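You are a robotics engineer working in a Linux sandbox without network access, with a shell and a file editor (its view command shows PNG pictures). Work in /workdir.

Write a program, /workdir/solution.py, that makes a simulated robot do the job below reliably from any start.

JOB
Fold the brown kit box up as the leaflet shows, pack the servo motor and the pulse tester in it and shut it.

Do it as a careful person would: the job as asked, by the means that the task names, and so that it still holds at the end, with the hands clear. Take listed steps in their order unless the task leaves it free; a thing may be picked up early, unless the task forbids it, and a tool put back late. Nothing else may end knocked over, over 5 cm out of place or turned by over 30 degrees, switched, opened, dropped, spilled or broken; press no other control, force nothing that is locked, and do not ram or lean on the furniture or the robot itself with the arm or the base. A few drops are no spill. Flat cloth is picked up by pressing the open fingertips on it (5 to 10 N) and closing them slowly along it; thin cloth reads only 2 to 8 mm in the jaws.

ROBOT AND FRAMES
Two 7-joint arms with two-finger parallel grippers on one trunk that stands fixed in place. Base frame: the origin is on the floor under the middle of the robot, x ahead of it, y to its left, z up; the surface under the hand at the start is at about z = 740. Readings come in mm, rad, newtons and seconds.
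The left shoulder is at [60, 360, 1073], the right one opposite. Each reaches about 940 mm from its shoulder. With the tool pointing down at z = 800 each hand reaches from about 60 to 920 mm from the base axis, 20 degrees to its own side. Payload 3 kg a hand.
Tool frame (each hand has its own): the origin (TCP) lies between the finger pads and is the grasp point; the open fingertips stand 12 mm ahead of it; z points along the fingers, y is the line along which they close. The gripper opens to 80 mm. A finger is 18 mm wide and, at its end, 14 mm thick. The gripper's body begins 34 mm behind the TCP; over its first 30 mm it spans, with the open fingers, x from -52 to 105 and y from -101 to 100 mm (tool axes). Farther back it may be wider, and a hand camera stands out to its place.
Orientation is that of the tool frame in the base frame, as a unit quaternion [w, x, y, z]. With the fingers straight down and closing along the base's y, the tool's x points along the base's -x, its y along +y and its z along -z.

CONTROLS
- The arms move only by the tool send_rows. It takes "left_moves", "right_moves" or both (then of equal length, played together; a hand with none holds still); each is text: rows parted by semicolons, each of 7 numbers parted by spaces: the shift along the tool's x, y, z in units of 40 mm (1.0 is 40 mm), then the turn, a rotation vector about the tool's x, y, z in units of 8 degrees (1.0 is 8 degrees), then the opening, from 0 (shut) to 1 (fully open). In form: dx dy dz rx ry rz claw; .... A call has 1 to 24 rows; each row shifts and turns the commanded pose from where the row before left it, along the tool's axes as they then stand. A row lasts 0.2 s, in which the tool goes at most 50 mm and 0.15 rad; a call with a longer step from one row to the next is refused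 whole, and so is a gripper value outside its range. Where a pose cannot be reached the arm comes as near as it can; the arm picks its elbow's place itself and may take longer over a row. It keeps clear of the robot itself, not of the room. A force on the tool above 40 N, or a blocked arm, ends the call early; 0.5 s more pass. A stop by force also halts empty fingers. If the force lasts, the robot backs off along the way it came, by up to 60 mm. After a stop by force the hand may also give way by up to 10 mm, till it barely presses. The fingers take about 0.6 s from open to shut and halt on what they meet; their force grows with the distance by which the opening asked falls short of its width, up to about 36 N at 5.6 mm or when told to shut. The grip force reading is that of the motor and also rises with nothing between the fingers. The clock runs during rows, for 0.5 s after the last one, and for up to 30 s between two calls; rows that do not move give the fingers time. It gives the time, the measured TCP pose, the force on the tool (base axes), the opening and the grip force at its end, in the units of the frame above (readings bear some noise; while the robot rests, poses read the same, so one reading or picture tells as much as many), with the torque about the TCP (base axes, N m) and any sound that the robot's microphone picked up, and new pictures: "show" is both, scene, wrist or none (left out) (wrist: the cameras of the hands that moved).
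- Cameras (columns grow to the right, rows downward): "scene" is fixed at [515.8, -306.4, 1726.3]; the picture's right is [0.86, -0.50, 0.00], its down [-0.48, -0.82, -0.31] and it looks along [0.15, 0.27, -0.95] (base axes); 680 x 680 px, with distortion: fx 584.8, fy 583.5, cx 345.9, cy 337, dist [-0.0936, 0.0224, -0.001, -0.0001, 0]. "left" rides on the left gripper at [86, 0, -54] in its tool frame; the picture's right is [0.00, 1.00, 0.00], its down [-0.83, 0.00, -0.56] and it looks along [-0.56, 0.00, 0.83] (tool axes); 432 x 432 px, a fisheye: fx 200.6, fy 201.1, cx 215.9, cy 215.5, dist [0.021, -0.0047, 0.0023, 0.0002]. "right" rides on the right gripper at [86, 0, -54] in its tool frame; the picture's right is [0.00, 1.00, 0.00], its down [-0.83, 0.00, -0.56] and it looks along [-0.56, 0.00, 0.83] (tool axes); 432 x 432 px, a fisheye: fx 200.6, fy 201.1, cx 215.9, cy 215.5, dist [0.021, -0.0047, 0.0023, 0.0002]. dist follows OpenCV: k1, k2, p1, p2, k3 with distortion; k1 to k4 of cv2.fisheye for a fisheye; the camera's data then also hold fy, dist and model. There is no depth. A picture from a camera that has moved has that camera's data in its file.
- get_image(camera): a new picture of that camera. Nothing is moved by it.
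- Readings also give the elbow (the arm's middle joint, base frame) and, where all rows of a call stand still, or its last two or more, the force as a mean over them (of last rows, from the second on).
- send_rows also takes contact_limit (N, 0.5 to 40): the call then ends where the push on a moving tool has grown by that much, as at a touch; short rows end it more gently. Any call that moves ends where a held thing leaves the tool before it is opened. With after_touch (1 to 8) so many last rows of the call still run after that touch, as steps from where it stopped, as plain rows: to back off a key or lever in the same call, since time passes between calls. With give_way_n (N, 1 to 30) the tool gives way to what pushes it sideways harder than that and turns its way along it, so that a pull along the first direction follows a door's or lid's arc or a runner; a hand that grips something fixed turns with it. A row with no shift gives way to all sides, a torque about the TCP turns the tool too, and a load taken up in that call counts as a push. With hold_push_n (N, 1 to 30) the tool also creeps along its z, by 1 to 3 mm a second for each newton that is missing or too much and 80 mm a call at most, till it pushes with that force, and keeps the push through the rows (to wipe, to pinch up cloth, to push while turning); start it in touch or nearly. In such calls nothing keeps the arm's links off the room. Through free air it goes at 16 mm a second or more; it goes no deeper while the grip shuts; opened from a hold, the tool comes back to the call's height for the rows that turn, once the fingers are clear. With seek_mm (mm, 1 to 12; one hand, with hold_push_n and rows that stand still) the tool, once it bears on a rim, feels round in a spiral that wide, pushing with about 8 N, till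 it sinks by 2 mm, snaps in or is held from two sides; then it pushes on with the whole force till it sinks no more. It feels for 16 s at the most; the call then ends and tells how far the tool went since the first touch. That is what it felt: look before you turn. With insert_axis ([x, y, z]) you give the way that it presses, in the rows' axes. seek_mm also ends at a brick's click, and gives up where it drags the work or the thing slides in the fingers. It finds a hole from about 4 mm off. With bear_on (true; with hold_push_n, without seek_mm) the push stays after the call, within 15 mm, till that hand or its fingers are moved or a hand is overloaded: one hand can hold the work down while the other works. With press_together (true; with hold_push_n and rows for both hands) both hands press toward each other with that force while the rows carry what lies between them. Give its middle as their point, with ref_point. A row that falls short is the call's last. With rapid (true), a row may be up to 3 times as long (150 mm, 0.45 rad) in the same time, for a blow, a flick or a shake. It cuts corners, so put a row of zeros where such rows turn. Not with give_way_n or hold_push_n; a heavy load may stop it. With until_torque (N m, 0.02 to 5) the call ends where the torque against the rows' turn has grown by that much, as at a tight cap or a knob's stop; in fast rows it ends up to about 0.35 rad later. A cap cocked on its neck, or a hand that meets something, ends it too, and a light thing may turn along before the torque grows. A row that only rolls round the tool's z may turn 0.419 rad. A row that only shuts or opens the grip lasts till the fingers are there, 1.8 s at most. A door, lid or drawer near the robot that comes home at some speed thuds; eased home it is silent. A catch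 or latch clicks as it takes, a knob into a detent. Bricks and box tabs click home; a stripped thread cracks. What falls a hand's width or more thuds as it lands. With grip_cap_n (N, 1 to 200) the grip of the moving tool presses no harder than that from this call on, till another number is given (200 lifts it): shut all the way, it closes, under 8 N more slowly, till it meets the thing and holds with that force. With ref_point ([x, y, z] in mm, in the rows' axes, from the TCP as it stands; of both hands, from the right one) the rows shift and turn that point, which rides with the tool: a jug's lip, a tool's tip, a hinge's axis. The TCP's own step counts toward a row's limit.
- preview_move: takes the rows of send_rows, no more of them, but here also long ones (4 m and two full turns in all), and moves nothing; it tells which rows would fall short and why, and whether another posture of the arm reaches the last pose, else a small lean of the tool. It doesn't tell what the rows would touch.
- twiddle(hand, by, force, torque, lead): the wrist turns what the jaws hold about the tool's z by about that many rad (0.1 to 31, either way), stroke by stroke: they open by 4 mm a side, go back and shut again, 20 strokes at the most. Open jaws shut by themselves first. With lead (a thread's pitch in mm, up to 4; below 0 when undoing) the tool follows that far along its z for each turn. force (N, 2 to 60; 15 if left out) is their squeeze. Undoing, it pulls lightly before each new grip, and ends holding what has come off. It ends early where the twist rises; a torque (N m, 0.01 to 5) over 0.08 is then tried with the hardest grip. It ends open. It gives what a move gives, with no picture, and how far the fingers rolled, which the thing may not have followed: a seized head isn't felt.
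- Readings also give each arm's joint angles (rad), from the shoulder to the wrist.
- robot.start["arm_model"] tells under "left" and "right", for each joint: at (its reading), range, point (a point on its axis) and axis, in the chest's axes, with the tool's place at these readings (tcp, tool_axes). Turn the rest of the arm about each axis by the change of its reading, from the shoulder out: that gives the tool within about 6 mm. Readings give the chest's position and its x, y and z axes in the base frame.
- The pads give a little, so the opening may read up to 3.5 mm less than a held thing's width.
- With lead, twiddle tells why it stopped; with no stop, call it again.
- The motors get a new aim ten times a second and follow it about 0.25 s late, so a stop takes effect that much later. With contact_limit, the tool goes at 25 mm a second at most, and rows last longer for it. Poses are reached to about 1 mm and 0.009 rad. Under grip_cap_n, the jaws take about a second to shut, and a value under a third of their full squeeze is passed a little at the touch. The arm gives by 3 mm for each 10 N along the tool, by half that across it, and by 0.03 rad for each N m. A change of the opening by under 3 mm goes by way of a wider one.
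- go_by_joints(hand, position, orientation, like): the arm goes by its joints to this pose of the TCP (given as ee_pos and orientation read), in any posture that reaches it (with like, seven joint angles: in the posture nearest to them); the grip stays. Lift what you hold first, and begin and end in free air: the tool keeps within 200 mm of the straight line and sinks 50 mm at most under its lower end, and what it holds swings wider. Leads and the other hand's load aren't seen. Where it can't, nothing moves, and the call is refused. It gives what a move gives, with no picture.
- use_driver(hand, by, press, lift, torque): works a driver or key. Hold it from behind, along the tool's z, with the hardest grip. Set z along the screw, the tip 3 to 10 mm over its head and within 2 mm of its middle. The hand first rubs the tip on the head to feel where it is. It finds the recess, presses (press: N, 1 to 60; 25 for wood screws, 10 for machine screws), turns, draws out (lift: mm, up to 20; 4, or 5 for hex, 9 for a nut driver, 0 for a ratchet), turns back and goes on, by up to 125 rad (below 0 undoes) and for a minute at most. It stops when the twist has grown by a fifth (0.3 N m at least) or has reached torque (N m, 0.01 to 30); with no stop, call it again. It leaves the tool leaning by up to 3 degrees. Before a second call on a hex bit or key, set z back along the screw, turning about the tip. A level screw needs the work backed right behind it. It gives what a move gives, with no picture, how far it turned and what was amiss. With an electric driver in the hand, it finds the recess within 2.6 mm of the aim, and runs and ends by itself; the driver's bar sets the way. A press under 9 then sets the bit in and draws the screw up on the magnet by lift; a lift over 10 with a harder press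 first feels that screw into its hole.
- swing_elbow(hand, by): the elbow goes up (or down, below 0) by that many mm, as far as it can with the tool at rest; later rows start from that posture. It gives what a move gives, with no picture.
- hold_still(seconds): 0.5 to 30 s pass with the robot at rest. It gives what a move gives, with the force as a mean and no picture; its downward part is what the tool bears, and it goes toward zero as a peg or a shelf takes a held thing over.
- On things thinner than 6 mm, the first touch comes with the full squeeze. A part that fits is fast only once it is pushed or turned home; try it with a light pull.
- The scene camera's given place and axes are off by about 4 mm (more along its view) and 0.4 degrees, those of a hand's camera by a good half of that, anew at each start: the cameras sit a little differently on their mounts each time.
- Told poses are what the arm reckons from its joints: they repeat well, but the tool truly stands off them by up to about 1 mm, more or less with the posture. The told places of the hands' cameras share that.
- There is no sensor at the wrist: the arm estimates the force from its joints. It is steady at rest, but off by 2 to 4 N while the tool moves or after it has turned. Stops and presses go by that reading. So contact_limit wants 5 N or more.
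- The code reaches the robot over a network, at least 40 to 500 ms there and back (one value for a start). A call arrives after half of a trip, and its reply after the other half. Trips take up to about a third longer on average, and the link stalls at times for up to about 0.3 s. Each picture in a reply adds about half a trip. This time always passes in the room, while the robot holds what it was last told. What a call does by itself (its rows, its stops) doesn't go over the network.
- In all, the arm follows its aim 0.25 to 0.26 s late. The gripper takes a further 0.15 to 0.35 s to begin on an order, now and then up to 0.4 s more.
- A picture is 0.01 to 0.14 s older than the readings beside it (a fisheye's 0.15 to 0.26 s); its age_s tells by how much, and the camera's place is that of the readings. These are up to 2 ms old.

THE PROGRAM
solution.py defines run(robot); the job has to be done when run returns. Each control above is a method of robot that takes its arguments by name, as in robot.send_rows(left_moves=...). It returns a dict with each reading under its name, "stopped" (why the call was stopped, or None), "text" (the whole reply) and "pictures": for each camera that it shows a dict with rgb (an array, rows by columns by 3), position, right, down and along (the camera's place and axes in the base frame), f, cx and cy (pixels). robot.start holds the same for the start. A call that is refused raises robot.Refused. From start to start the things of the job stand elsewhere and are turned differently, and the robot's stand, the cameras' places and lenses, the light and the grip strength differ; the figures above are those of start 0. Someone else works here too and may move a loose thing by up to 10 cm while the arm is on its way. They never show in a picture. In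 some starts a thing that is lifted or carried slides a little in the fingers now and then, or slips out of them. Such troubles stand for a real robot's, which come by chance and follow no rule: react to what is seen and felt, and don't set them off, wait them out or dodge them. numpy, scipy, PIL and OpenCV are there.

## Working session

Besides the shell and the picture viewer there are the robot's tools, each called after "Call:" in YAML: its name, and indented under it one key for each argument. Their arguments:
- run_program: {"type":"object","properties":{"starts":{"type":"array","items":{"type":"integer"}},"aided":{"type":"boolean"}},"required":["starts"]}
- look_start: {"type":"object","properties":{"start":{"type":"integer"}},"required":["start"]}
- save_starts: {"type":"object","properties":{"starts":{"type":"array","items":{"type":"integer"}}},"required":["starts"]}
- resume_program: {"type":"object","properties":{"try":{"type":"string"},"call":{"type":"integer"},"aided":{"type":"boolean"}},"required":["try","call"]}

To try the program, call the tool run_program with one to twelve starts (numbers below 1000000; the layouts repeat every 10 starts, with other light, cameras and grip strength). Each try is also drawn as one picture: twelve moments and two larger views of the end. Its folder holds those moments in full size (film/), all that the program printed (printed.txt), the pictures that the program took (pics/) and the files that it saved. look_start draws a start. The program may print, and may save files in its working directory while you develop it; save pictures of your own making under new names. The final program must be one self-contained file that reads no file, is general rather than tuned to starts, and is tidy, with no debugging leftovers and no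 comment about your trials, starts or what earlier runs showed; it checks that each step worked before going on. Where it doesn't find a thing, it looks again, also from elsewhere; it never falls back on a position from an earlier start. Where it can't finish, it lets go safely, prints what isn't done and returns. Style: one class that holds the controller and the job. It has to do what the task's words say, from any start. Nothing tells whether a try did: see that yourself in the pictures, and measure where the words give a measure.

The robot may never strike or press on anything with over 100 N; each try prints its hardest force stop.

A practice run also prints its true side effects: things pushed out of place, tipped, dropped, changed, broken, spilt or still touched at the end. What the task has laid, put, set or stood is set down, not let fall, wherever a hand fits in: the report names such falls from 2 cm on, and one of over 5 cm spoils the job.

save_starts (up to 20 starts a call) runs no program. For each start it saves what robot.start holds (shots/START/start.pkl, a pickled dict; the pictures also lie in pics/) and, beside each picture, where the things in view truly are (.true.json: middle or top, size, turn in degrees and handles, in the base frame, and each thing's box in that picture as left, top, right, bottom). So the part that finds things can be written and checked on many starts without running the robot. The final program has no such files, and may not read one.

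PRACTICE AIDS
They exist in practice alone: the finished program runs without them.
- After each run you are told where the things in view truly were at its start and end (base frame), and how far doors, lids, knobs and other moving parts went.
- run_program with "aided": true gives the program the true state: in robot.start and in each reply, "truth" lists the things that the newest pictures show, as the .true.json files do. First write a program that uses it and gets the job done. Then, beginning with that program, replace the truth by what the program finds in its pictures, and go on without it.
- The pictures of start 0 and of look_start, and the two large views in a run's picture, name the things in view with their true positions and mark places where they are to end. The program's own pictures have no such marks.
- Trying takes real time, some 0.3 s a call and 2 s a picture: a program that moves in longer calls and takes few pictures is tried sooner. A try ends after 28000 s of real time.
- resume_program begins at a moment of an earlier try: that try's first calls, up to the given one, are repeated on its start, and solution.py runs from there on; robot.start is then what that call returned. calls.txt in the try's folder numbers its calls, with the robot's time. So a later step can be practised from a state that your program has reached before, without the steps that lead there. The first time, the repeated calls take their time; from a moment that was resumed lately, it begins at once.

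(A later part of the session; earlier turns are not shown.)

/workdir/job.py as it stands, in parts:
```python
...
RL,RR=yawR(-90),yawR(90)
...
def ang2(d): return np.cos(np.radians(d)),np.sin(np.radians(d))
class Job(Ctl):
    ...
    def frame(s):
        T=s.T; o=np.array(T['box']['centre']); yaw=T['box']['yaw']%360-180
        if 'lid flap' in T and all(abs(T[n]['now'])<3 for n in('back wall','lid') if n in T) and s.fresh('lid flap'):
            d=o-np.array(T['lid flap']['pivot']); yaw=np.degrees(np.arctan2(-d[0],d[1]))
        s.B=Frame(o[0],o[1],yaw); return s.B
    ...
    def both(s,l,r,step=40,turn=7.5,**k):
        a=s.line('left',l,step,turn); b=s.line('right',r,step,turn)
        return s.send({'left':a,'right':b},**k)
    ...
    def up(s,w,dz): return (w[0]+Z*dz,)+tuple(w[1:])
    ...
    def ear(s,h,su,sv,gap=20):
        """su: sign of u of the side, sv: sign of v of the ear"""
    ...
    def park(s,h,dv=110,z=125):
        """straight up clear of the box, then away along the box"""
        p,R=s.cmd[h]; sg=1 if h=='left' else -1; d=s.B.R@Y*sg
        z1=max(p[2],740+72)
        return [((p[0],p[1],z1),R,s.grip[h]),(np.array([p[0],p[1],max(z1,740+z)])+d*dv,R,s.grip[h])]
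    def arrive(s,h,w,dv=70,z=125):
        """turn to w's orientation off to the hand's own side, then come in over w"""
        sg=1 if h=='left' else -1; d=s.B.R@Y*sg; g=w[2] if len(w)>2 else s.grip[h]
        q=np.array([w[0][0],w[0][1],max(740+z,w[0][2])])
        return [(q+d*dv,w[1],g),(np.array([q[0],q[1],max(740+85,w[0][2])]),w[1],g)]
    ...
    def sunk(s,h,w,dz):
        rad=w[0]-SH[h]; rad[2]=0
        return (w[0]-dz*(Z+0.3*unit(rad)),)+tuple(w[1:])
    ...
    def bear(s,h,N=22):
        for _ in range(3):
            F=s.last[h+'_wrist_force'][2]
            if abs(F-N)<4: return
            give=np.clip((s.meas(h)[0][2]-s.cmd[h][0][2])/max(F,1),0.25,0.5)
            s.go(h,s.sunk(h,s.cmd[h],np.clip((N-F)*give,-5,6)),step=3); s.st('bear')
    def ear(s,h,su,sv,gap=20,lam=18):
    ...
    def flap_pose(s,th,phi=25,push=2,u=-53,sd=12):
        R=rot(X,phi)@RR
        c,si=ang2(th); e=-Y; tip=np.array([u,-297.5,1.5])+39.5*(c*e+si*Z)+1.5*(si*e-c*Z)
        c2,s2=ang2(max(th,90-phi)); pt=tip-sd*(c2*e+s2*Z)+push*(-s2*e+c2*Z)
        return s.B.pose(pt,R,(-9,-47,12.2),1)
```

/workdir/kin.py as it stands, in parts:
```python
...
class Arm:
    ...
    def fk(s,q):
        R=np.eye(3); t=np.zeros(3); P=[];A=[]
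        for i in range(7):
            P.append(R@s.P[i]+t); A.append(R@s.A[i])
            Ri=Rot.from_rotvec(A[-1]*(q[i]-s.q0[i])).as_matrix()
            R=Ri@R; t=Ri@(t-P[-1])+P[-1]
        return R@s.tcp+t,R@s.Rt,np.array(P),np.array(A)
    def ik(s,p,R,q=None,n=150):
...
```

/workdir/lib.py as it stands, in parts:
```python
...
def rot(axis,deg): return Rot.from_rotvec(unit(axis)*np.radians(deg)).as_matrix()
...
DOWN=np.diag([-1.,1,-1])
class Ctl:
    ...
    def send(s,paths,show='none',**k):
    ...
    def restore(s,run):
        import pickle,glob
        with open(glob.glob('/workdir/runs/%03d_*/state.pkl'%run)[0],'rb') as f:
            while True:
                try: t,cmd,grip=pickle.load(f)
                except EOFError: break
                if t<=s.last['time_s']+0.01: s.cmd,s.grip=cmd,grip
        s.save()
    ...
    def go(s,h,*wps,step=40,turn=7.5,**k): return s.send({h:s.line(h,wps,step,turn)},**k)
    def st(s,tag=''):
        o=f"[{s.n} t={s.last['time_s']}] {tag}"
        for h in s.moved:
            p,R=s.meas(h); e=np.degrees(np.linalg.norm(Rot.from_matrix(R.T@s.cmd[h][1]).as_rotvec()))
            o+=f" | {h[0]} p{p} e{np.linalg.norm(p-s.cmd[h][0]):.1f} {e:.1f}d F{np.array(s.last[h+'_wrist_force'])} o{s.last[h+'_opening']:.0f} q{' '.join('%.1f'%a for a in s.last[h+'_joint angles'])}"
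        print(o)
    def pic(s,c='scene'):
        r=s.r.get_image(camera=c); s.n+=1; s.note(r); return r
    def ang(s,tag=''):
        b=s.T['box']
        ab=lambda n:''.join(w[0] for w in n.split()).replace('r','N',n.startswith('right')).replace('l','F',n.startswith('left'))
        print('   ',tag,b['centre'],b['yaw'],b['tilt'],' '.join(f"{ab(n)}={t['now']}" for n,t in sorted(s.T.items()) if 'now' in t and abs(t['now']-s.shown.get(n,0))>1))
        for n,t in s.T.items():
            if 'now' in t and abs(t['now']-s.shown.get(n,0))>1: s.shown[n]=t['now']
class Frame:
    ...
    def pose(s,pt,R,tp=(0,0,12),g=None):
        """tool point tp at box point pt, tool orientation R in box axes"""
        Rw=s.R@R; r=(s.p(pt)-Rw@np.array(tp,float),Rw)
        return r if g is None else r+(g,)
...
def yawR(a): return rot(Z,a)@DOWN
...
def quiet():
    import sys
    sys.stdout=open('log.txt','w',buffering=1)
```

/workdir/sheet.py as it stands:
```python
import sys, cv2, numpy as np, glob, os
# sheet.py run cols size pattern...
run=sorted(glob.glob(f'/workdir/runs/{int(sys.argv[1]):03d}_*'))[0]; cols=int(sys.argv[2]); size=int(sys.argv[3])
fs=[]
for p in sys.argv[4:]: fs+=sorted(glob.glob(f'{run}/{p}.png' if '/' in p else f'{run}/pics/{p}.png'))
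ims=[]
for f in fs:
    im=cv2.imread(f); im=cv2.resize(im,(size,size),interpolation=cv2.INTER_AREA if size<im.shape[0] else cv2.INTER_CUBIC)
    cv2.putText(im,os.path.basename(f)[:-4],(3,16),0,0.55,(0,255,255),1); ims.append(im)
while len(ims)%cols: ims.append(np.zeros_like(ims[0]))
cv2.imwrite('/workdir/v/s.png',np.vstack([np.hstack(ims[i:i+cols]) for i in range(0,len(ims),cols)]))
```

View /workdir/v/s.png

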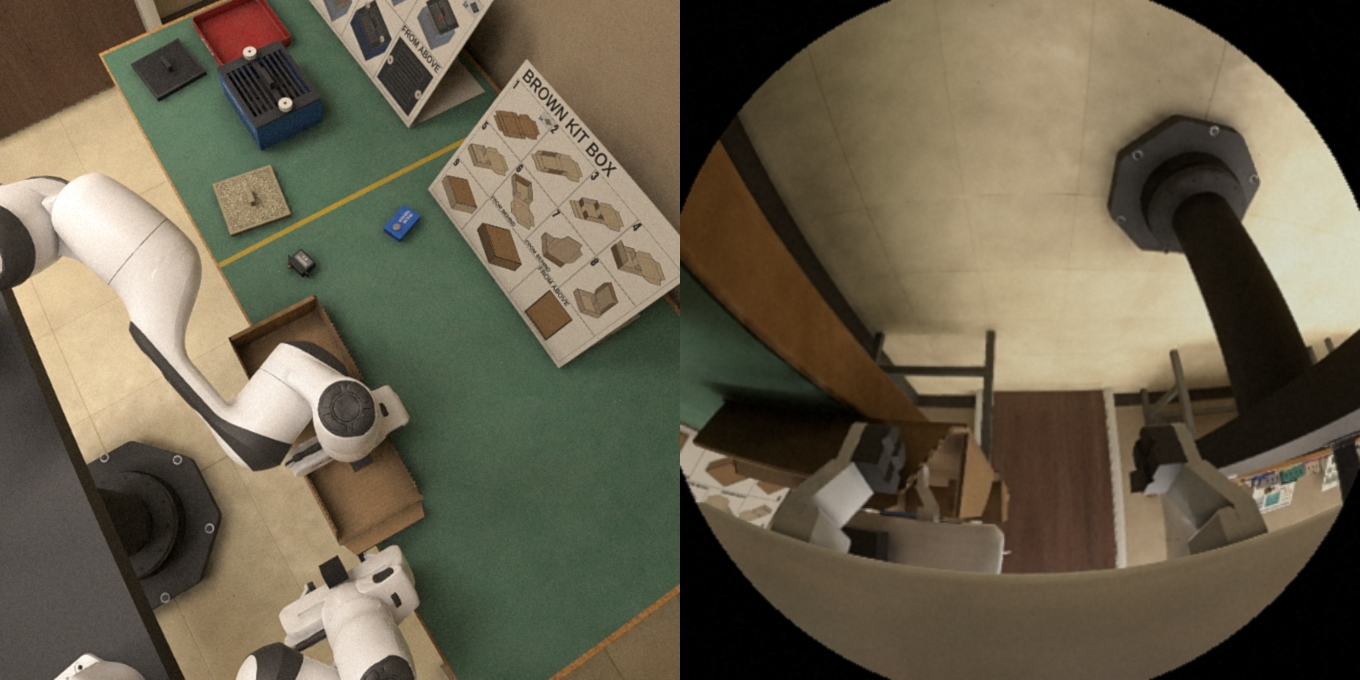

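View /workdir/v/leaf9.png

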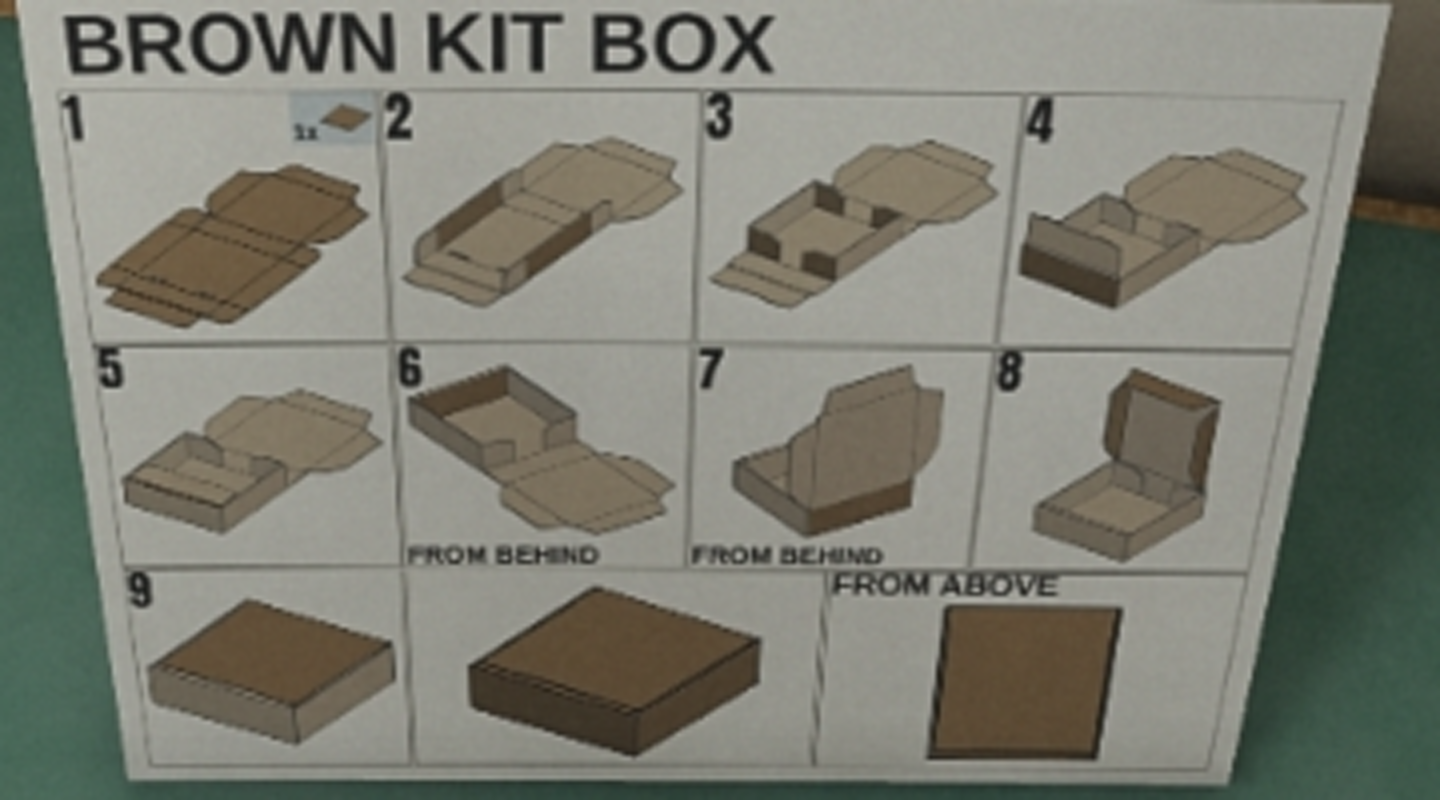

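```bash
cd /workdir; cat >> job.py <<'E'

    def pinch_front(s,G=None,u=0):
        B=s.frame()
        P=lambda F,z,g: F.pose((u,83,z),yawR(0),(0,0,12.2),g/80)
        s.go('left',*s.arrive('left',P(B,75,40),20),P(B,24,40),step=30); s.go('left',*[P(B,24,0)]*3,grip_cap_n=200); s.st('pinch'); s.ang()
        if G is not None:
            s.go('left',P(G,24,0),step=15,turn=2); s.st('dragged'); s.ang()
    def back_pose(s,v,z,lean,g=40):
        """leading edge of the right hand's fingertips"""
        return s.B.pose((0,v,z),rot(X,lean)@RR,(-9,0,12.2),g/80)
    def chain(s,t1,t2,sl,out=1.5):
        a=ang2(t1); b=ang2(t1+t2)
        return np.array([-86.5-48*a[0]-sl*b[0]-out*b[1],1.5+48*a[1]+sl*b[1]-out*b[0]])
    def raise_back(s):
        w=s.back_pose(-330,7,25)
        s.go('right',*s.arrive('right',w,10),s.up(w,20)); s.go('right',w,s.back_pose(-300,7,25),step=10); s.st('under'); s.ang()
        def f(E):
            t1=E*0.6; t2=E*0.4
            sl=np.interp(E,[0,20,60],[165,158,145]); 
            v,z=s.chain(t1,t2,sl)
            return s.back_pose(v,max(z,7),np.interp(E,[0,60],[25,50]))
        s.send({'right':[f(E) for E in np.linspace(0,70,16)[1:]]},show='scene'); s.st('lifted'); s.ang()
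        path=[s.back_pose(*s.chain(t1,t2,sl),50) for t1,t2,sl in zip(np.linspace(42,90,10),np.linspace(28,10,10),np.linspace(145,-4,10))][1:]
        s.send({'right':path+path[-1:]*5},show='scene'); s.st('upright'); s.ang()
        s.go('right',s.back_pose(-130,50,50),s.back_pose(-230,90,50),step=15); s.go('right',s.back_pose(-300,150,10),show='scene'); s.st('left it'); s.ang()
    def pack(s,name,u,v):
        t=s.T[name]; c=np.array(t['centre'],float)
        a=(t['yaw']+90+90)%180-90-90   # fingers close across the short side
        a=min((t['yaw']+k*180 for k in range(-3,3)),key=lambda a:abs(a+90))
        R=yawR(a); top=t['foot_top_z'][1]-740
        G=lambda z,g:(np.array([c[0],c[1],740+z+12.2]),R,g/80)
        s.go('left',G(110,70),G(40,70)); s.go('left',G(7,70),step=15); s.go('left',*[G(7,0)]*3,grip_cap_n=20); s.st('grasp')
        P=lambda z,g:s.B.pose((u,v,z),RL,(0,0,12.2),g/80)
        s.go('left',G(110,0),P(110,0),P(40,0),step=30); s.go('left',P(10.5,0),step=10); s.st('down')
        s.go('left',*[P(10.5,54)]*3,P(110,54),step=25); s.st('packed'); print(s.T[name])
    def cradle(s,v,z,lam,front=False):
        return s.B.pose((0,v,z),rot(X,lam)@yawR(0),(0,54 if front else -40,12.2),1)
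    def cradle_at(s,al,zr=33):
        """lean at which the front fingertip holds the lid al degrees open"""
        n=np.array([-np.sin(np.radians(al)),np.cos(np.radians(al))])
        d=1.5-n@(np.array([-88.5,zr])-[-86.5,49.5])
        return s.cradle(-88.5,zr,al+np.degrees(np.arcsin(d/80)))
    def stop_pose(s,v,z,lean,g=50):
        return s.B.pose((0,v,z),rot(X,-lean)@RL,(-9,0,12.2),g/80)
E
cat > solution.py <<'E'
import sys
sys.path.insert(0,'/workdir')
from job import *
def run(robot):
    quiet()
    c=Job(robot); c.restore(25); c.frame()
    c.go('right',c.flap_pose(45,push=-25)); 
    c.both(c.park('left',150),c.park('right',30)); c.ang()
    c.pinch_front(Frame(645,-60,0)); c.frame()
    c.raise_back()
    P=lambda z,g: c.B.pose((0,83,z),yawR(0),(0,0,12.2),g/80)
    c.go('left',*[P(24,40)]*3,P(110,40),step=25,show='scene'); c.ang(); c.frame()
    c.pack('servo motor',32,5)
    c.pack('pulse tester',-32,5)
    c.go('left',*c.park('left',150),show='both'); c.ang()
E
```

```text
(no output)
```

Call:
resume_program:
  try: "runs/025_start0"
  call: 105
  aided: true

```text
start 0: the program ran to its end; ended at 275 s after 7 calls; force stops 1, the hardest at 40 N; side effects: kit box front is still touched; kit box inner is still touched; picture: runs/026_start0/film.png
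truly, at the start (base frame, mm): brown kit box middle [680.0, -113.0, 741.0], turned 177.0 degrees; servo motor middle [675.0, 140.0, 750.0], turned 103.0 degrees; brown kit box inside top [680.0, -115.0, 743.0], turned 177.0 degrees; pulse tester middle [881.0, 118.0, 750.0], turned -160.0 degrees; brown kit box right back ear middle [569.0, -218.0, 741.0], turned to 0.0 degrees (shut 90.0, open 0.0); brown kit box right lid wing middle [574.0, -328.0, 741.0], turned to 0.0 degrees (shut 90.0, open 0.0); brown kit box lid middle [670.0, -329.0, 741.0], turned to 0.0 degrees (shut 90.0, open 0.0); brown kit box back wall middle [675.0, -224.0, 741.0], turned to -0.0 degrees (shut 90.0, open 0.0); brown kit box right side middle [574.0, -108.0, 741.0], turned to 0.0 degrees (shut 90.0, open 0.0); brown kit box lid flap middle [666.0, -430.0, 741.0], turned to 0.0 degrees (shut 90.0, open 0.0); brown kit box left lid wing middle [765.0, -336.0, 741.0], turned to 0.0 degrees (shut 90.0, open 0.0); brown kit box left back ear middle [780.0, -228.0, 741.0], turned to 0.0 degrees (shut 90.0, open 0.0); clogged carbon filter middle [660.0, 310.0, 754.0], turned -99.0 degrees; brown kit box right front ear middle [579.0, 4.0, 741.0], turned to -0.0 degrees (shut 90.0, open 0.0); brown kit box left side middle [785.0, -118.0, 741.0], turned to 0.0 degrees (shut 90.0, open 0.0); brown kit box front wall middle [685.0, -2.0, 741.0], turned to -0.0 degrees (shut 90.0, open 0.0)
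truly, at the end (base frame, mm): brown kit box middle [646.0, -60.0, 742.0], turned -180.0 degrees; servo motor middle [675.0, 140.0, 750.0], turned 103.0 degrees; brown kit box inside top [646.0, -62.0, 743.0], turned -180.0 degrees; pulse tester middle [881.0, 118.0, 750.0], turned -160.0 degrees; brown kit box inner wall middle [646.0, 20.0, 767.0], turned to 98.7 degrees (shut 90.0, open 0.0); brown kit box front wall middle [646.0, 27.0, 766.0], turned to 89.6 degrees (shut 90.0, open 0.0); brown kit box wall top middle [646.0, 23.0, 790.0], turned to 81.8 degrees (shut 90.0, open 0.0); brown kit box lid flap middle [648.0, -370.0, 757.0], turned to 51.3 degrees (shut 90.0, open 0.0); brown kit box right front ear middle [593.0, 23.0, 766.0], turned to 89.6 degrees (shut 90.0, open 0.0); brown kit box right side middle [564.0, -60.0, 766.0], turned to 88.8 degrees (shut 90.0, open 0.0); brown kit box left side middle [728.0, -60.0, 766.0], turned to 88.8 degrees (shut 90.0, open 0.0); brown kit box lid middle [648.0, -276.0, 742.0], turned to -0.0 degrees (shut 90.0, open 0.0); brown kit box right lid wing middle [573.0, -280.0, 760.0], turned to 98.0 degrees (shut 90.0, open 0.0); brown kit box left lid wing middle [722.0, -279.0, 760.0], turned to 97.5 degrees (shut 90.0, open 0.0); brown kit box right back ear middle [591.0, -148.0, 766.0], turned to 79.5 degrees (shut 90.0, open 0.0); brown kit box left back ear middle [702.0, -148.0, 766.0], turned to 79.5 degrees (shut 90.0, open 0.0)
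truly, parts that move: brown kit box right back ear turns from 90 (shut) to 0 (open) degrees: 0 at the start, 0 to 79.6 on the way, 79.5 at the end; brown kit box right lid wing turns from 90 (shut) to 0 (open) degrees: 0 at the start, -0.2 to 172 on the way, 98 at the end; brown kit box lid turns from 90 (shut) to 0 (open) degrees: 0 at the start, 0 to 2.6 on the way, -0 at the end; brown kit box back wall turns from 90 (shut) to 0 (open) degrees: -0 at the start, -0.2 to -0 on the way, -0 at the end; brown kit box right side turns from 90 (shut) to 0 (open) degrees: 0 at the start, 0 to 88.9 on the way, 88.8 at the end; brown kit box lid flap turns from 90 (shut) to 0 (open) degrees: 0 at the start, 0 to 100.5 on the way, 51.3 at the end; brown kit box left lid wing turns from 90 (shut) to 0 (open) degrees: 0 at the start, 0 to 172 on the way, 97.5 at the end; brown kit box left back ear turns from 90 (shut) to 0 (open) degrees: 0 at the start, 0 to 79.6 on the way, 79.5 at the end
```

```bash
cd /workdir; cat runs/026_start0/log.txt; tail -8 runs/026_start0/calls.txt | cut -c1-150
```

```text
     [576.0, -25.0, 742.0] 178.0 0 fw=89.5 iw=97.4 Fbe=79.5 Flw=97.5 Fs=88.8 lf=51.3 Nbe=79.6 Nfe=89.6 Nlw=98.1 Ns=88.8 wt=81.7
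[4 t=268.2] pinch | l p[578.1  58.5 776.2] e0.7 0.2d F[ 1.  -0.4  1.2] o9 q-0.1 0.8 0.7 2.0 -0.8 0.7 1.0
     [577.0, -25.0, 742.0] 178.0 0 iw=98.6
[5 t=270.4] dragged | l p[645.   23.7 776.3] e0.7 0.4d F[-0.5  0.5  3.9] o9 q-0.0 1.0 0.6 1.6 -0.7 0.8 0.9
     [646.0, -60.0, 741.0] -180.0 0 
   TEXT stops so far: 1, the hardest at 40 N | stopped in row 5 (right hand): the force on the tool passed its limit at 40 N (the readings are from after the stop); the commanded pose is now the measured one
STOP stopped in row 5 (right hand): the force on the tool passed its limit at 40 N (the readings are from after the stop); the commanded pose is now the measured one
[7 t=274.9] stop | r p[ 648.4 -399.3  755. ] e0.0 0.0d F[ 3.5 -1.3 -0.1] o40 q-1.2 1.4 1.1 1.9 -1.0 0.9 -1.2
     [646.0, -60.0, 742.0] -180.0 0 
105 258.2 s send_rows
106 259.8 s send_rows
107 261.9 s send_rows
108 266.2 s send_rows
109 268.2 s send_rows
110 270.4 s send_rows
111 273.1 s send_rows
112 274.9 s send_rows
```

```bash
cd /workdir; python3 - <<'E'
s=open('job.py').read()
s=s.replace("w=s.back_pose(-330,7,25)","w=s.back_pose(-332,11,25)").replace("s.back_pose(-300,7,25)","s.back_pose(-305,11,25)").replace("max(z,7),np.interp(E,[0,60],[25,50]))","max(z,11),np.interp(E,[0,60],[25,42]))")
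s=s.replace("s.back_pose(*s.chain(t1,t2,sl),50) for","s.back_pose(*s.chain(t1,t2,sl),42) for").replace("np.linspace(145,-4,10)","np.linspace(145,-2,10)").replace("s.back_pose(-130,50,50),s.back_pose(-230,90,50)","s.back_pose(-130,50,42),s.back_pose(-230,90,42)")
open('job.py','w').write(s)
E
cat > solution.py <<'E'
import sys
sys.path.insert(0,'/workdir')
from job import *
def run(robot):
    quiet()
    c=Job(robot); c.restore(26); c.frame()
    c.raise_back()
    P=lambda z,g: c.B.pose((0,83,z),yawR(0),(0,0,12.2),g/80)
    c.go('left',*[P(24,40)]*3,P(110,40),step=25,show='scene'); c.ang(); c.frame()
    c.pack('servo motor',32,5)
    c.pack('pulse tester',-32,5)
    c.go('left',*c.park('left',150),show='both'); c.ang()
E
```

```text
(no output)
```

Call:
resume_program:
  try: "runs/026_start0"
  call: 110
  aided: true

```text
start 0: the program ran to its end; ended at 310 s after 14 calls; force stops 0; side effects: none; picture: runs/027_start0/film.png
truly, at the start (base frame, mm): brown kit box middle [680.0, -113.0, 741.0], turned 177.0 degrees; servo motor middle [675.0, 140.0, 750.0], turned 103.0 degrees; brown kit box inside top [680.0, -115.0, 743.0], turned 177.0 degrees; pulse tester middle [881.0, 118.0, 750.0], turned -160.0 degrees; brown kit box right back ear middle [569.0, -218.0, 741.0], turned to 0.0 degrees (shut 90.0, open 0.0); brown kit box right lid wing middle [574.0, -328.0, 741.0], turned to 0.0 degrees (shut 90.0, open 0.0); brown kit box lid middle [670.0, -329.0, 741.0], turned to 0.0 degrees (shut 90.0, open 0.0); brown kit box back wall middle [675.0, -224.0, 741.0], turned to -0.0 degrees (shut 90.0, open 0.0); brown kit box right side middle [574.0, -108.0, 741.0], turned to 0.0 degrees (shut 90.0, open 0.0); brown kit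 box lid flap middle [666.0, -430.0, 741.0], turned to 0.0 degrees (shut 90.0, open 0.0); brown kit box left lid wing middle [765.0, -336.0, 741.0], turned to 0.0 degrees (shut 90.0, open 0.0); brown kit box left back ear middle [780.0, -228.0, 741.0], turned to 0.0 degrees (shut 90.0, open 0.0); clogged carbon filter middle [660.0, 310.0, 754.0], turned -99.0 degrees; brown kit box right front ear middle [579.0, 4.0, 741.0], turned to -0.0 degrees (shut 90.0, open 0.0); brown kit box left side middle [785.0, -118.0, 741.0], turned to 0.0 degrees (shut 90.0, open 0.0); brown kit box front wall middle [685.0, -2.0, 741.0], turned to -0.0 degrees (shut 90.0, open 0.0)
truly, at the end (base frame, mm): brown kit box middle [651.0, -59.0, 741.0], turned 179.0 degrees; servo motor middle [683.0, -54.0, 753.0], turned 89.0 degrees; brown kit box inside top [651.0, -60.0, 743.0], turned 179.0 degrees; brown kit box lid flap middle [649.0, -258.0, 916.0], turned to 11.9 degrees (shut 90.0, open 0.0); brown kit box lid middle [650.0, -224.0, 821.0], turned to 63.0 degrees (shut 90.0, open 0.0); brown kit box left side middle [733.0, -60.0, 766.0], turned to 88.6 degrees (shut 90.0, open 0.0); brown kit box wall top middle [652.0, 25.0, 790.0], turned to 80.1 degrees (shut 90.0, open 0.0); brown kit box front wall middle [652.0, 28.0, 766.0], turned to 89.5 degrees (shut 90.0, open 0.0); brown kit box inner wall middle [652.0, 21.0, 767.0], turned to 98.9 degrees (shut 90.0, open 0.0); brown kit box right lid wing middle [575.0, -207.0, 831.0], turned to 98.0 degrees (shut 90.0, open 0.0); brown kit box left lid wing middle [724.0, -209.0, 831.0], turned to 97.5 degrees (shut 90.0, open 0.0); brown kit box left back ear middle [706.0, -144.0, 766.0], turned to 86.6 degrees (shut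 90.0, open 0.0); brown kit box back wall middle [650.0, -169.0, 744.0], turned to 5.0 degrees (shut 90.0, open 0.0); brown kit box right back ear middle [595.0, -143.0, 766.0], turned to 86.5 degrees (shut 90.0, open 0.0); leaflet middle [1064.0, -51.0, 873.0], turned -90.0 degrees; brown kit box right side middle [569.0, -58.0, 766.0], turned to 88.9 degrees (shut 90.0, open 0.0)
truly, parts that move: brown kit box right back ear turns from 90 (shut) to 0 (open) degrees: 0 at the start, 0 to 152.9 on the way, 86.5 at the end; brown kit box right lid wing turns from 90 (shut) to 0 (open) degrees: 0 at the start, 0 to 111.1 on the way, 98 at the end; brown kit box lid turns from 90 (shut) to 0 (open) degrees: 0 at the start, 0 to 127.9 on the way, 63 at the end; brown kit box back wall turns from 90 (shut) to 0 (open) degrees: -0 at the start, -0.1 to 20.5 on the way, 5 at the end; brown kit box right side turns from 90 (shut) to 0 (open) degrees: 0 at the start, 0 to 88.9 on the way, 88.9 at the end; brown kit box lid flap turns from 90 (shut) to 0 (open) degrees: 0 at the start, -5.6 to 63.9 on the way, 11.9 at the end; brown kit box left lid wing turns from 90 (shut) to 0 (open) degrees: 0 at the start, 0 to 110.9 on the way, 97.5 at the end; brown kit box left back ear turns from 90 (shut) to 0 (open) degrees: 0 at the start, 0 to 153.2 on the way, 86.6 at the end
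```

```bash
cd /workdir; cat runs/027_start0/log.txt; ls runs/027_start0/pics; python3 sheet.py 27 3 500 '*scene'
```

```text
[2 t=275.1] under | r p[ 647.5 -378.6  757.9] e0.8 0.2d F[ 3.1 -1.6 -0.5] o40 q-1.2 1.4 1.1 1.9 -1.0 0.9 -1.2
     [647.0, -60.0, 742.0] -180.0 0 fw=89.6 iw=98.7 Fbe=79.5 Flw=97.5 Fs=88.8 lf=63.9 Nbe=79.5 Nlw=98.0 Ns=88.8 wt=81.8
[3 t=279.0] lifted | r p[ 647.  -248.4  912.1] e0.6 0.2d F[ 4.1 -3.2 -5.1] o40 q-1.2 1.4 1.4 2.0 -0.8 0.9 -1.1
     [647.0, -60.0, 743.0] -180.0 1 bw=20.5 l=52.9 lf=51.2
[4 t=283.0] upright | r p[ 647.7 -166.8  799.7] e9.6 0.8d F[ 2.  -7.1 21.7] o40 q-1.0 1.5 1.2 1.9 -0.9 0.6 -1.1
     [646.0, -59.0, 741.0] -180.0 0 bw=0.6 Fbe=153.2 Flw=110.9 l=127.9 lf=-5.6 Nbe=152.9 Nlw=111.1
[6 t=288.5] left it | r p[ 647.2 -371.3  900.6] e1.0 0.1d F[ 2.9 -2.4 -0.4] o40 q-1.2 1.0 1.3 2.0 -0.9 1.0 -1.1
     [647.0, -60.0, 742.0] -180.0 0 bw=5.1 Fbe=86.6 Flw=97.5 l=63.4 lf=11.9 Nbe=86.5 Nlw=98.0
     [647.0, -60.0, 741.0] -180.0 0 wt=80.1
[10 t=299.3] grasp | l p[674.6 140.5 758.8] e0.8 0.3d F[ 1.5  2.9 -0.4] o41 q-0.4 1.0 0.8 1.7 -1.0 0.9 -0.5
[12 t=304.6] down | l p[679.8 -53.8 763.1] e1.5 0.1d F[ 2.7  2.5 -0.6] o41 q0.1 1.3 0.8 1.2 -0.9 1.1 -0.6
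[13 t=307.4] packed | l p[679.4 -54.1 862.2] e1.0 0.1d F[ 1.9  3.  -0.5] o54 q0.0 1.1 0.9 1.3 -0.9 1.2 -0.6
{'name': 'servo motor', 'centre': [675.0, 140.0, 750.0], 'size': [54.0, 42.0, 20.0], 'yaw': 103.0, 'tilt': 0, 'foot_top_z': [740.0, 760.0]}
   TEXT left hand out of reach, approached as far as the arm can: row 7 (row 7: the arm is stretched; short by 17.0 mm and 0.07 rad)
[14 t=310.2] SHORT | l p[807.3  56.  863. ] e119.5 25.4d F[ 2.8  3.5 -0.3] o70 q0.2 1.4 0.8 0.4 -0.8 1.4 -1.8
     [651.0, -59.0, 741.0] 179.0 0 
160_scene.json
160_scene.png
161_scene.json
161_scene.png
163_scene.json
163_scene.png
164_scene.json
164_scene.png
```

```bash
cd /workdir; cat > t1.py <<'E'
from kin import *
np.set_printoptions(precision=2)
r=Arm('right')
print(r.lim.T)
q=np.array([-1.6,1.2,1.1,2.5,-1.3,0.7,-1.0])
for bx,by in((594,-26),(594,-120),(645,-120)):
  B=Frame(bx,by,0)
  q=np.array([-1.6,1.2,1.1,2.5,-1.3,0.7,-1.0])
  # from vertical RR to level
  p0=B.p(-150,-280,100); 
  R1=rot(Y,-90)@DOWN
  for t in np.linspace(0,1,10):
    R=yawR(90)@Rot.from_rotvec(Rot.from_matrix(yawR(90).T@R1).as_rotvec()*t).as_matrix()
    q,e,a=r.ik(p0,R,q)
  print('level',q,e,a)
  for rho in range(0,171,28):
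    t1=min(rho,90); R=rot(X,-rho)@R1
    p,R=B.pose((-58,-86.5-35*np.cos(np.radians(t1)),35*np.sin(np.radians(t1))),R,(-9,40,12.2))
    q,e,a=r.ik(p,R,q); print(rho,q,round(e,1),round(a,1),r.fk(q)[2][3],r.fk(q)[2][5])
E
python3 t1.py
```

```text
[[-2.86 -1.73 -2.86  0.1  -2.86 -0.58 -3.65]
 [ 2.86  1.73  2.86  3.04  2.86  3.12  2.08]]
level [-2.86  1.73 -0.18  2.66 -2.86  0.02 -0.44] 179.3404198313823 28.752643397991367
0 [-2.86  1.73 -0.33  2.38 -2.86 -0.03 -0.62] 337.9 42.7 [-235.59 -417.07  946.5 ] [  -9.86 -242.77  676.46]
28 [-2.86  1.73 -0.39  2.45 -2.86  0.02 -1.14] 327.4 42.7 [-237.24 -412.36  948.37] [   3.67 -220.05  704.98]
56 [-2.86  1.73 -0.5   2.5  -2.86  0.05 -1.71] 328.6 43.6 [-240.05 -404.77  952.2 ] [   4.35 -186.17  736.  ]
84 [-2.86  1.73 -0.62  2.5  -2.86  0.05 -2.31] 339.8 44.9 [-243.02 -397.26  957.17] [  -7.7  -152.09  760.26]
112 [-2.86  1.73 -0.67  2.48 -2.86  0.03 -2.86] 350.6 45.8 [-244.47 -393.81  959.94] [ -20.12 -134.69  768.16]
140 [-2.86  1.73 -0.69  2.45 -2.86  0.   -3.38] 361.3 46.4 [-244.98 -392.61  960.98] [ -32.55 -126.56  765.16]
168 [-2.86  1.73 -0.7   2.43 -2.86  0.02 -3.65] 371.9 49.5 [-245.19 -392.14  961.4 ] [ -41.23 -122.55  761.46]
level [-2.86  1.73  0.21  2.63 -2.86  0.03 -0.08] 148.04321035547824 23.569876102984193
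0 [-2.86  1.73 -0.08  2.4  -2.86  0.   -0.38] 303.8 38.9 [-229.44 -436.15  942.39] [  27.06 -335.73  662.43]
28 [-2.86  1.73 -0.12  2.48 -2.86  0.07 -0.87] 291.9 38.8 [-230.5  -432.66  942.76] [  43.84 -314.94  687.54]
56 [-2.86  1.73 -0.23  2.55 -2.86  0.12 -1.41] 290.8 39.9 [-233.02 -424.73  944.23] [  48.99 -277.34  713.99]
84 [-2.86  1.73 -0.36  2.57 -2.86  0.13 -2.01] 299.6 41.5 [-236.37 -414.82  947.35] [  40.74 -234.1   735.66]
112 [-2.86  1.73 -0.44  2.56 -2.86  0.11 -2.58] 308.6 42.4 [-238.32 -409.4   949.73] [  29.88 -210.09  743.32]
140 [-2.86  1.73 -0.47  2.53 -2.86  0.08 -3.12] 317.8 43.0 [-239.25 -406.89  951.02] [  17.97 -197.57  740.58]
168 [-2.86  1.73 -0.47  2.49 -2.86  0.05 -3.64] 326.6 43.3 [-239.31 -406.74  951.1 ] [   6.24 -194.98  729.46]
level [-2.86  1.73  0.27  2.61 -2.86  0.15  0.03] 204.9201088430846 29.587258537459373
0 [-2.86  1.73 -0.04  2.41 -2.86  0.12 -0.28] 356.2 43.8 [-228.49 -439.34  942.19] [  35.6  -350.34  665.44]
28 [-2.86  1.73 -0.08  2.49 -2.86  0.19 -0.73] 345.4 44.3 [-229.51 -435.9   942.41] [  51.75 -329.34  689.84]
56 [-2.86  1.73 -0.19  2.56 -2.86  0.25 -1.24] 344.6 46.3 [-232.01 -427.86  943.55] [  57.29 -290.95  715.89]
84 [-2.86  1.73 -0.32  2.59 -2.86  0.27 -1.82] 353.1 48.5 [-235.42 -417.56  946.33] [  49.96 -246.5   737.63]
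112 [-2.86  1.73 -0.4   2.59 -2.86  0.25 -2.4 ] 361.7 49.3 [-237.43 -411.85  948.59] [  39.64 -221.78  745.21]
140 [-2.86  1.73 -0.44  2.56 -2.86  0.22 -2.96] 370.2 49.3 [-238.39 -409.21  949.83] [  28.13 -209.    742.12]
168 [-2.86  1.73 -0.44  2.52 -2.86  0.18 -3.5 ] 378.2 49.0 [-238.44 -409.06  949.9 ] [  16.8  -206.54  730.59]
```

```bash
cd /workdir; cat > t1.py <<'E'
from kin import *
np.set_printoptions(precision=2)
r=Arm('right')
rng=np.random.default_rng(0)
print(r.fk(r.q0)[2]); print(r.fk(r.q0)[3]); print(r.q0, r.tcp)
B=Frame(594,-60,0)
R1=rot(Y,-90)@DOWN
def pose(rho):
    t1=min(rho,90); R=rot(X,-rho)@R1
    return B.pose((-58,-86.5-35*np.cos(np.radians(t1)),35*np.sin(np.radians(t1))),R,(-9,40,12.2))
for k in range(40):
    q=rng.uniform(r.lim[:,0],r.lim[:,1])
    q,e,a=r.ik(*pose(84),q,100)
    if e<1 and a<1:
        out=[]
        for seq in([56,28,0],[112,140,168]):
            qq=q.copy(); worst=0
            for rho in seq:
                qq,e,a=r.ik(*pose(rho),qq,60); worst=max(worst,e+a)
            out.append((qq,round(worst,1)))
        print(q,'elbow',r.fk(q)[2][3].round(),out[0][1],out[1][1],'q7',out[0][0][6].round(1),out[1][0][6].round(1))
E
python3 t1.py
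```

```text
[[  60.  -360.  1073. ]
 [  60.  -360.  1073. ]
 [  37.1 -362.1 1388.2]
 [ 118.  -347.2 1394.1]
 [ 455.  -286.6 1201.7]
 [ 455.  -286.6 1201.7]
 [ 541.7 -271.2 1094.7]]
[[ 0.    0.    1.  ]
 [-0.09  1.    0.  ]
 [-0.07 -0.01  1.  ]
 [-0.18  0.98 -0.01]
 [ 0.74  0.13 -0.66]
 [-0.17  0.98  0.  ]
 [ 0.    0.   -1.  ]]
[ 0.09 -0.07  0.09  2.37  0.01  0.85  0.18] [ 541.7 -271.1  994.7]
[-0.19  0.78  0.64  2.6  -2.86  1.82  1.3 ] elbow [ 334. -361. 1251.] 156.9 0.0 q7 2.1 -0.0
[-0.76  1.25  0.87  2.6   2.86  1.82  0.76] elbow [ 334. -531. 1122.] 0.0 0.0 q7 2.1 -0.8
[-0.03  0.71  0.53  2.59 -2.76  1.78  1.4 ] elbow [ 321. -325. 1266.] 156.9 0.0 q7 2.1 0.0
[-1.73 -0.77  2.53  2.5  -2.25  1.26  1.96] elbow [ 150. -102. 1252.] 333.1 0.0 q7 2.1 0.5
[-0.76  1.25  0.87  2.6   2.86  1.82  0.76] elbow [ 334. -531. 1122.] 0.0 0.0 q7 2.1 -0.8
[-0.16  0.77  0.62  2.6  -2.84  1.81  1.32] elbow [ 332. -355. 1254.] 156.9 0.0 q7 2.1 -0.0
[ 2.   -1.73 -2.27  2.55  2.45  1.55  0.33] elbow [ 244. -610.  971.] 0.0 0.0 q7 2.0 -0.9
[-1.53 -0.9   2.37  2.48 -2.18  1.12  2.06] elbow [ 106.  -73. 1222.] 333.1 0.0 q7 2.1 0.6
[ 1.65  0.94 -0.8   2.48 -2.17  1.08  2.08] elbow [  96.  -68. 1214.] 156.9 0.0 q7 2.1 0.6
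[-0.97  1.51  0.88  2.57  2.62  1.69  0.51] elbow [ 292. -587. 1039.] 0.0 0.0 q7 2.0 -0.8
[-2.15 -0.63  2.86  2.53 -2.38  1.46  1.8 ] elbow [ 216. -162. 1281.] 333.1 0.0 q7 2.1 0.4
[-0.19  0.78  0.64  2.6  -2.86  1.82  1.3 ] elbow [ 334. -361. 1251.] 156.9 0.0 q7 2.1 -0.0
[-2.83 -0.62 -2.86  2.57 -2.61  1.69  1.56] elbow [ 290. -262. 1283.] 183.6 0.0 q7 2.1 0.1
[-0.76  1.25  0.87  2.6   2.86  1.82  0.76] elbow [ 334. -531. 1122.] 0.0 0.0 q7 2.1 -0.8
[-0.76  1.25  0.87  2.6   2.86  1.82  0.76] elbow [ 334. -531. 1122.] 0.0 0.0 q7 2.1 -0.8
[ 1.39  0.76 -0.6   2.51 -2.26  1.28  1.95] elbow [ 155. -106. 1255.] 156.9 0.0 q7 2.1 0.5
[-0.19  0.78  0.64  2.6  -2.86  1.82  1.3 ] elbow [ 334. -361. 1251.] 156.9 0.0 q7 2.1 -0.0
```

```bash
cd /workdir; cat >> job.py <<'E'

    def press_front(s,N=18,lean=35):
        w=s.B.pose((0,83,51.5),rot(X,-lean)@RL,(9,0,12.2),50/80)
        s.go('left',*s.arrive('left',s.up(w,40),30),s.up(w,8)); s.go('left',s.up(w,2),s.sunk('left',w,1),s.sunk('left',w,4),step=5); s.st('on wall'); s.bear('left',N); s.ang()
    def raise_back(s):
        w=s.back_pose(-332,11,25)
        s.go('right',*s.arrive('right',w,10),s.up(w,20)); s.go('right',w,s.back_pose(-305,11,25),step=10); s.st('under'); s.ang()
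        def f(E):
            t1=np.interp(E,[0,60,135],[0,38,88]); t2=E-t1
            sl=np.interp(E,[0,20,50,135],[167,156,140,146])
            v,z=s.chain(t1,t2,sl)
            return s.back_pose(v,max(z,11),np.interp(E,[0,40,80,135],[25,42,42,25]))
        for a,b in((0,30),(30,60),(60,90),(90,115),(115,135)):
            s.send({'right':[f(E) for E in np.linspace(a,b,7)[1:]]},show='scene' if b==135 else 'none'); s.st('E %d'%b); s.pic('right'); s.ang()
        s.send({'right':[f(E) for E in np.linspace(135,45,16)[1:]]})
        s.go('right',s.back_pose(-300,130,42),s.back_pose(-330,170,10),show='scene'); s.st('left it'); s.ang()
E
cat > solution.py <<'E'
import sys
sys.path.insert(0,'/workdir')
from job import *
def run(robot):
    quiet()
    c=Job(robot); c.restore(26); c.frame()
    P=lambda z,g: c.B.pose((0,83,z),yawR(0),(0,0,12.2),g/80)
    c.go('left',*[P(24,40)]*3,P(110,40),step=25); c.frame()
    c.press_front()
    c.raise_back()
E
```

```text
(no output)
```

Call:
resume_program:
  try: "runs/026_start0"
  call: 110
  aided: true

```text
start 0: the program ran to its end; ended at 306 s after 18 calls; force stops 0; side effects: kit box roll is still touched; picture: runs/028_start0/film.png
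truly, at the start (base frame, mm): brown kit box middle [680.0, -113.0, 741.0], turned 177.0 degrees; servo motor middle [675.0, 140.0, 750.0], turned 103.0 degrees; brown kit box inside top [680.0, -115.0, 743.0], turned 177.0 degrees; pulse tester middle [881.0, 118.0, 750.0], turned -160.0 degrees; brown kit box right back ear middle [569.0, -218.0, 741.0], turned to 0.0 degrees (shut 90.0, open 0.0); brown kit box right lid wing middle [574.0, -328.0, 741.0], turned to 0.0 degrees (shut 90.0, open 0.0); brown kit box lid middle [670.0, -329.0, 741.0], turned to 0.0 degrees (shut 90.0, open 0.0); brown kit box back wall middle [675.0, -224.0, 741.0], turned to -0.0 degrees (shut 90.0, open 0.0); brown kit box right side middle [574.0, -108.0, 741.0], turned to 0.0 degrees (shut 90.0, open 0.0); brown kit box lid flap middle [666.0, -430.0, 741.0], turned to 0.0 degrees (shut 90.0, open 0.0); brown kit box left lid wing middle [765.0, -336.0, 741.0], turned to 0.0 degrees (shut 90.0, open 0.0); brown kit box left back ear middle [780.0, -228.0, 741.0], turned to 0.0 degrees (shut 90.0, open 0.0); clogged carbon filter middle [660.0, 310.0, 754.0], turned -99.0 degrees; brown kit box right front ear middle [579.0, 4.0, 741.0], turned to -0.0 degrees (shut 90.0, open 0.0); brown kit box left side middle [785.0, -118.0, 741.0], turned to 0.0 degrees (shut 90.0, open 0.0); brown kit box front wall middle [685.0, -2.0, 741.0], turned to -0.0 degrees (shut 90.0, open 0.0)
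truly, at the end (base frame, mm): brown kit box middle [647.0, -59.0, 741.0], turned -180.0 degrees; servo motor middle [675.0, 140.0, 750.0], turned 103.0 degrees; brown kit box inside top [647.0, -61.0, 743.0], turned -180.0 degrees; pulse tester middle [881.0, 118.0, 750.0], turned -160.0 degrees; brown kit box wall top middle [646.0, 24.0, 790.0], turned to 81.4 degrees (shut 90.0, open 0.0); brown kit box inner wall middle [646.0, 20.0, 767.0], turned to 97.6 degrees (shut 90.0, open 0.0); brown kit box front wall middle [646.0, 27.0, 766.0], turned to 89.5 degrees (shut 90.0, open 0.0); brown kit box right front ear middle [593.0, 24.0, 766.0], turned to 89.6 degrees (shut 90.0, open 0.0); brown kit box lid flap middle [648.0, -317.0, 868.0], turned to 57.5 degrees (shut 90.0, open 0.0); brown kit box right side middle [565.0, -60.0, 766.0], turned to 88.8 degrees (shut 90.0, open 0.0); brown kit box left side middle [729.0, -59.0, 766.0], turned to 88.8 degrees (shut 90.0, open 0.0); brown kit box right back ear middle [592.0, -146.0, 766.0], turned to 83.7 degrees (shut 90.0, open 0.0); brown kit box left back ear middle [702.0, -145.0, 766.0], turned to 84.0 degrees (shut 90.0, open 0.0); brown kit box lid middle [648.0, -257.0, 797.0], turned to 35.6 degrees (shut 90.0, open 0.0); brown kit box right lid wing middle [573.0, -248.0, 813.0], turned to 98.0 degrees (shut 90.0, open 0.0); brown kit box left lid wing middle [722.0, -247.0, 813.0], turned to 97.5 degrees (shut 90.0, open 0.0)
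truly, parts that move: brown kit box right back ear turns from 90 (shut) to 0 (open) degrees: 0 at the start, 0 to 148.2 on the way, 83.7 at the end; brown kit box right lid wing turns from 90 (shut) to 0 (open) degrees: 0 at the start, 0 to 109.9 on the way, 98 at the end; brown kit box lid turns from 90 (shut) to 0 (open) degrees: 0 at the start, 0 to 103.3 on the way, 35.6 at the end; brown kit box back wall turns from 90 (shut) to 0 (open) degrees: -0 at the start, -0.8 to 20.5 on the way, 20.5 at the end; brown kit box right side turns from 90 (shut) to 0 (open) degrees: 0 at the start, 0 to 88.9 on the way, 88.8 at the end; brown kit box lid flap turns from 90 (shut) to 0 (open) degrees: 0 at the start, 0 to 111 on the way, 57.5 at the end; brown kit box left lid wing turns from 90 (shut) to 0 (open) degrees: 0 at the start, 0 to 109.6 on the way, 97.5 at the end; brown kit box left back ear turns from 90 (shut) to 0 (open) degrees: 0 at the start, 0 to 148.7 on the way, 84 at the end
```

```bash
cd /workdir; cat runs/028_start0/log.txt; python3 sheet.py 28 2 600 '*scene'
```

```text
[3 t=279.2] on wall | l p[645.8  23.2 806.6] e4.2 0.3d F[ 4.1  1.9 12.5] o50 q-0.6 1.3 1.1 1.8 -0.9 0.5 -0.8
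[4 t=280.3] bear | l p[645.8  23.6 806.5] e5.9 0.4d F[ 6.1  0.4 15.9] o50 q-0.6 1.3 1.1 1.8 -0.9 0.5 -0.8
     [646.0, -60.0, 742.0] -180.0 0 fw=89.5 iw=98.3 Fbe=79.5 Fs=88.8 lf=51.3 Nbe=79.5 Nfe=89.6 Nlw=98.0 Ns=88.8 wt=80.7
[6 t=285.2] under | r p[ 647.8 -379.1  758.6] e0.9 0.2d F[ 2.9 -4.3 -1.5] o40 q-1.2 1.4 1.1 1.9 -1.0 0.9 -1.2
     [646.0, -60.0, 742.0] -180.0 0 Flw=97.5 lf=63.3
[7 t=287.3] E 30 | r p[ 646.9 -338.6  835.5] e1.3 0.4d F[ 2.7 -3.7 -3.8] o40 q-1.3 1.4 1.3 2.0 -0.9 0.9 -1.2
     [646.0, -59.0, 742.0] -180.0 0 l=16.2 lf=51.2
[9 t=290.1] E 60 | r p[ 646.8 -271.3  895.5] e0.8 0.2d F[ 3.4 -4.  -3.5] o40 q-1.2 1.4 1.4 2.0 -0.8 0.9 -1.1
     [646.0, -59.0, 745.0] -180.0 3 bw=20.5 l=39.0
[11 t=292.9] E 90 | r p[ 646.  -188.6  928.5] e1.1 0.3d F[ 5.3 -1.6 -1.4] o40 q-1.1 1.3 1.4 2.0 -0.8 0.8 -1.0
     [646.0, -59.0, 744.0] -180.0 2 l=74.2
[13 t=295.8] E 115 | r p[ 645.7 -114.2  926.6] e1.7 0.2d F[ 4.3 -4.3  1.7] o40 q-0.9 1.2 1.4 2.0 -0.9 0.8 -0.8
     [647.0, -60.0, 741.0] -180.0 0 Fbe=129.7 l=86.4 Nbe=128.8
[15 t=298.7] E 135 | r p[644.8 -59.2 901.4] e1.3 0.2d F[ 3.3 -2.   0. ] o40 q-0.7 1.2 1.3 1.9 -1.0 0.8 -0.7
     [646.0, -59.0, 741.0] -180.0 0 Fbe=148.6 Flw=109.6 l=103.3 lf=53.9 Nbe=148.2 Nlw=109.9
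[18 t=305.7] left it | r p[ 648.3 -401.2  921.3] e0.9 0.3d F[ 2.9 -2.4 -0.9] o40 q-1.3 1.1 1.4 2.0 -1.0 1.1 -1.1
     [647.0, -59.0, 742.0] -180.0 0 Fbe=84.0 Flw=97.5 l=35.6 lf=57.5 Nbe=83.7 Nlw=98.0
```

```bash
cd /workdir; cat > solution.py <<'E'
import sys
sys.path.insert(0,'/workdir')
from job import *
def run(robot):
    quiet()
    c=Job(robot); c.restore(26); c.frame()
    c.ear('right',1,-1,gap=9)
    c.ear('right',-1,-1,gap=12)
    c.go('right',*c.park('right',150),show='scene'); c.ang()
    P=lambda z,g: c.B.pose((0,83,z),yawR(0),(0,0,12.2),g/80)
    c.go('left',*[P(24,40)]*3,P(110,40),step=25); c.frame()
    c.press_front()
    c.raise_back()
E
sed -i "s/s.st('E %d'%b); s.pic('right'); s.ang()/s.st('E %d'%b); s.ang(); print(s.fresh('back wall'),s.T['lid']['pivot'])/; s/show='scene' if b==135 else 'none'/show='scene' if b in(60,135) else 'none'/" job.py
```

```text
(no output)
```

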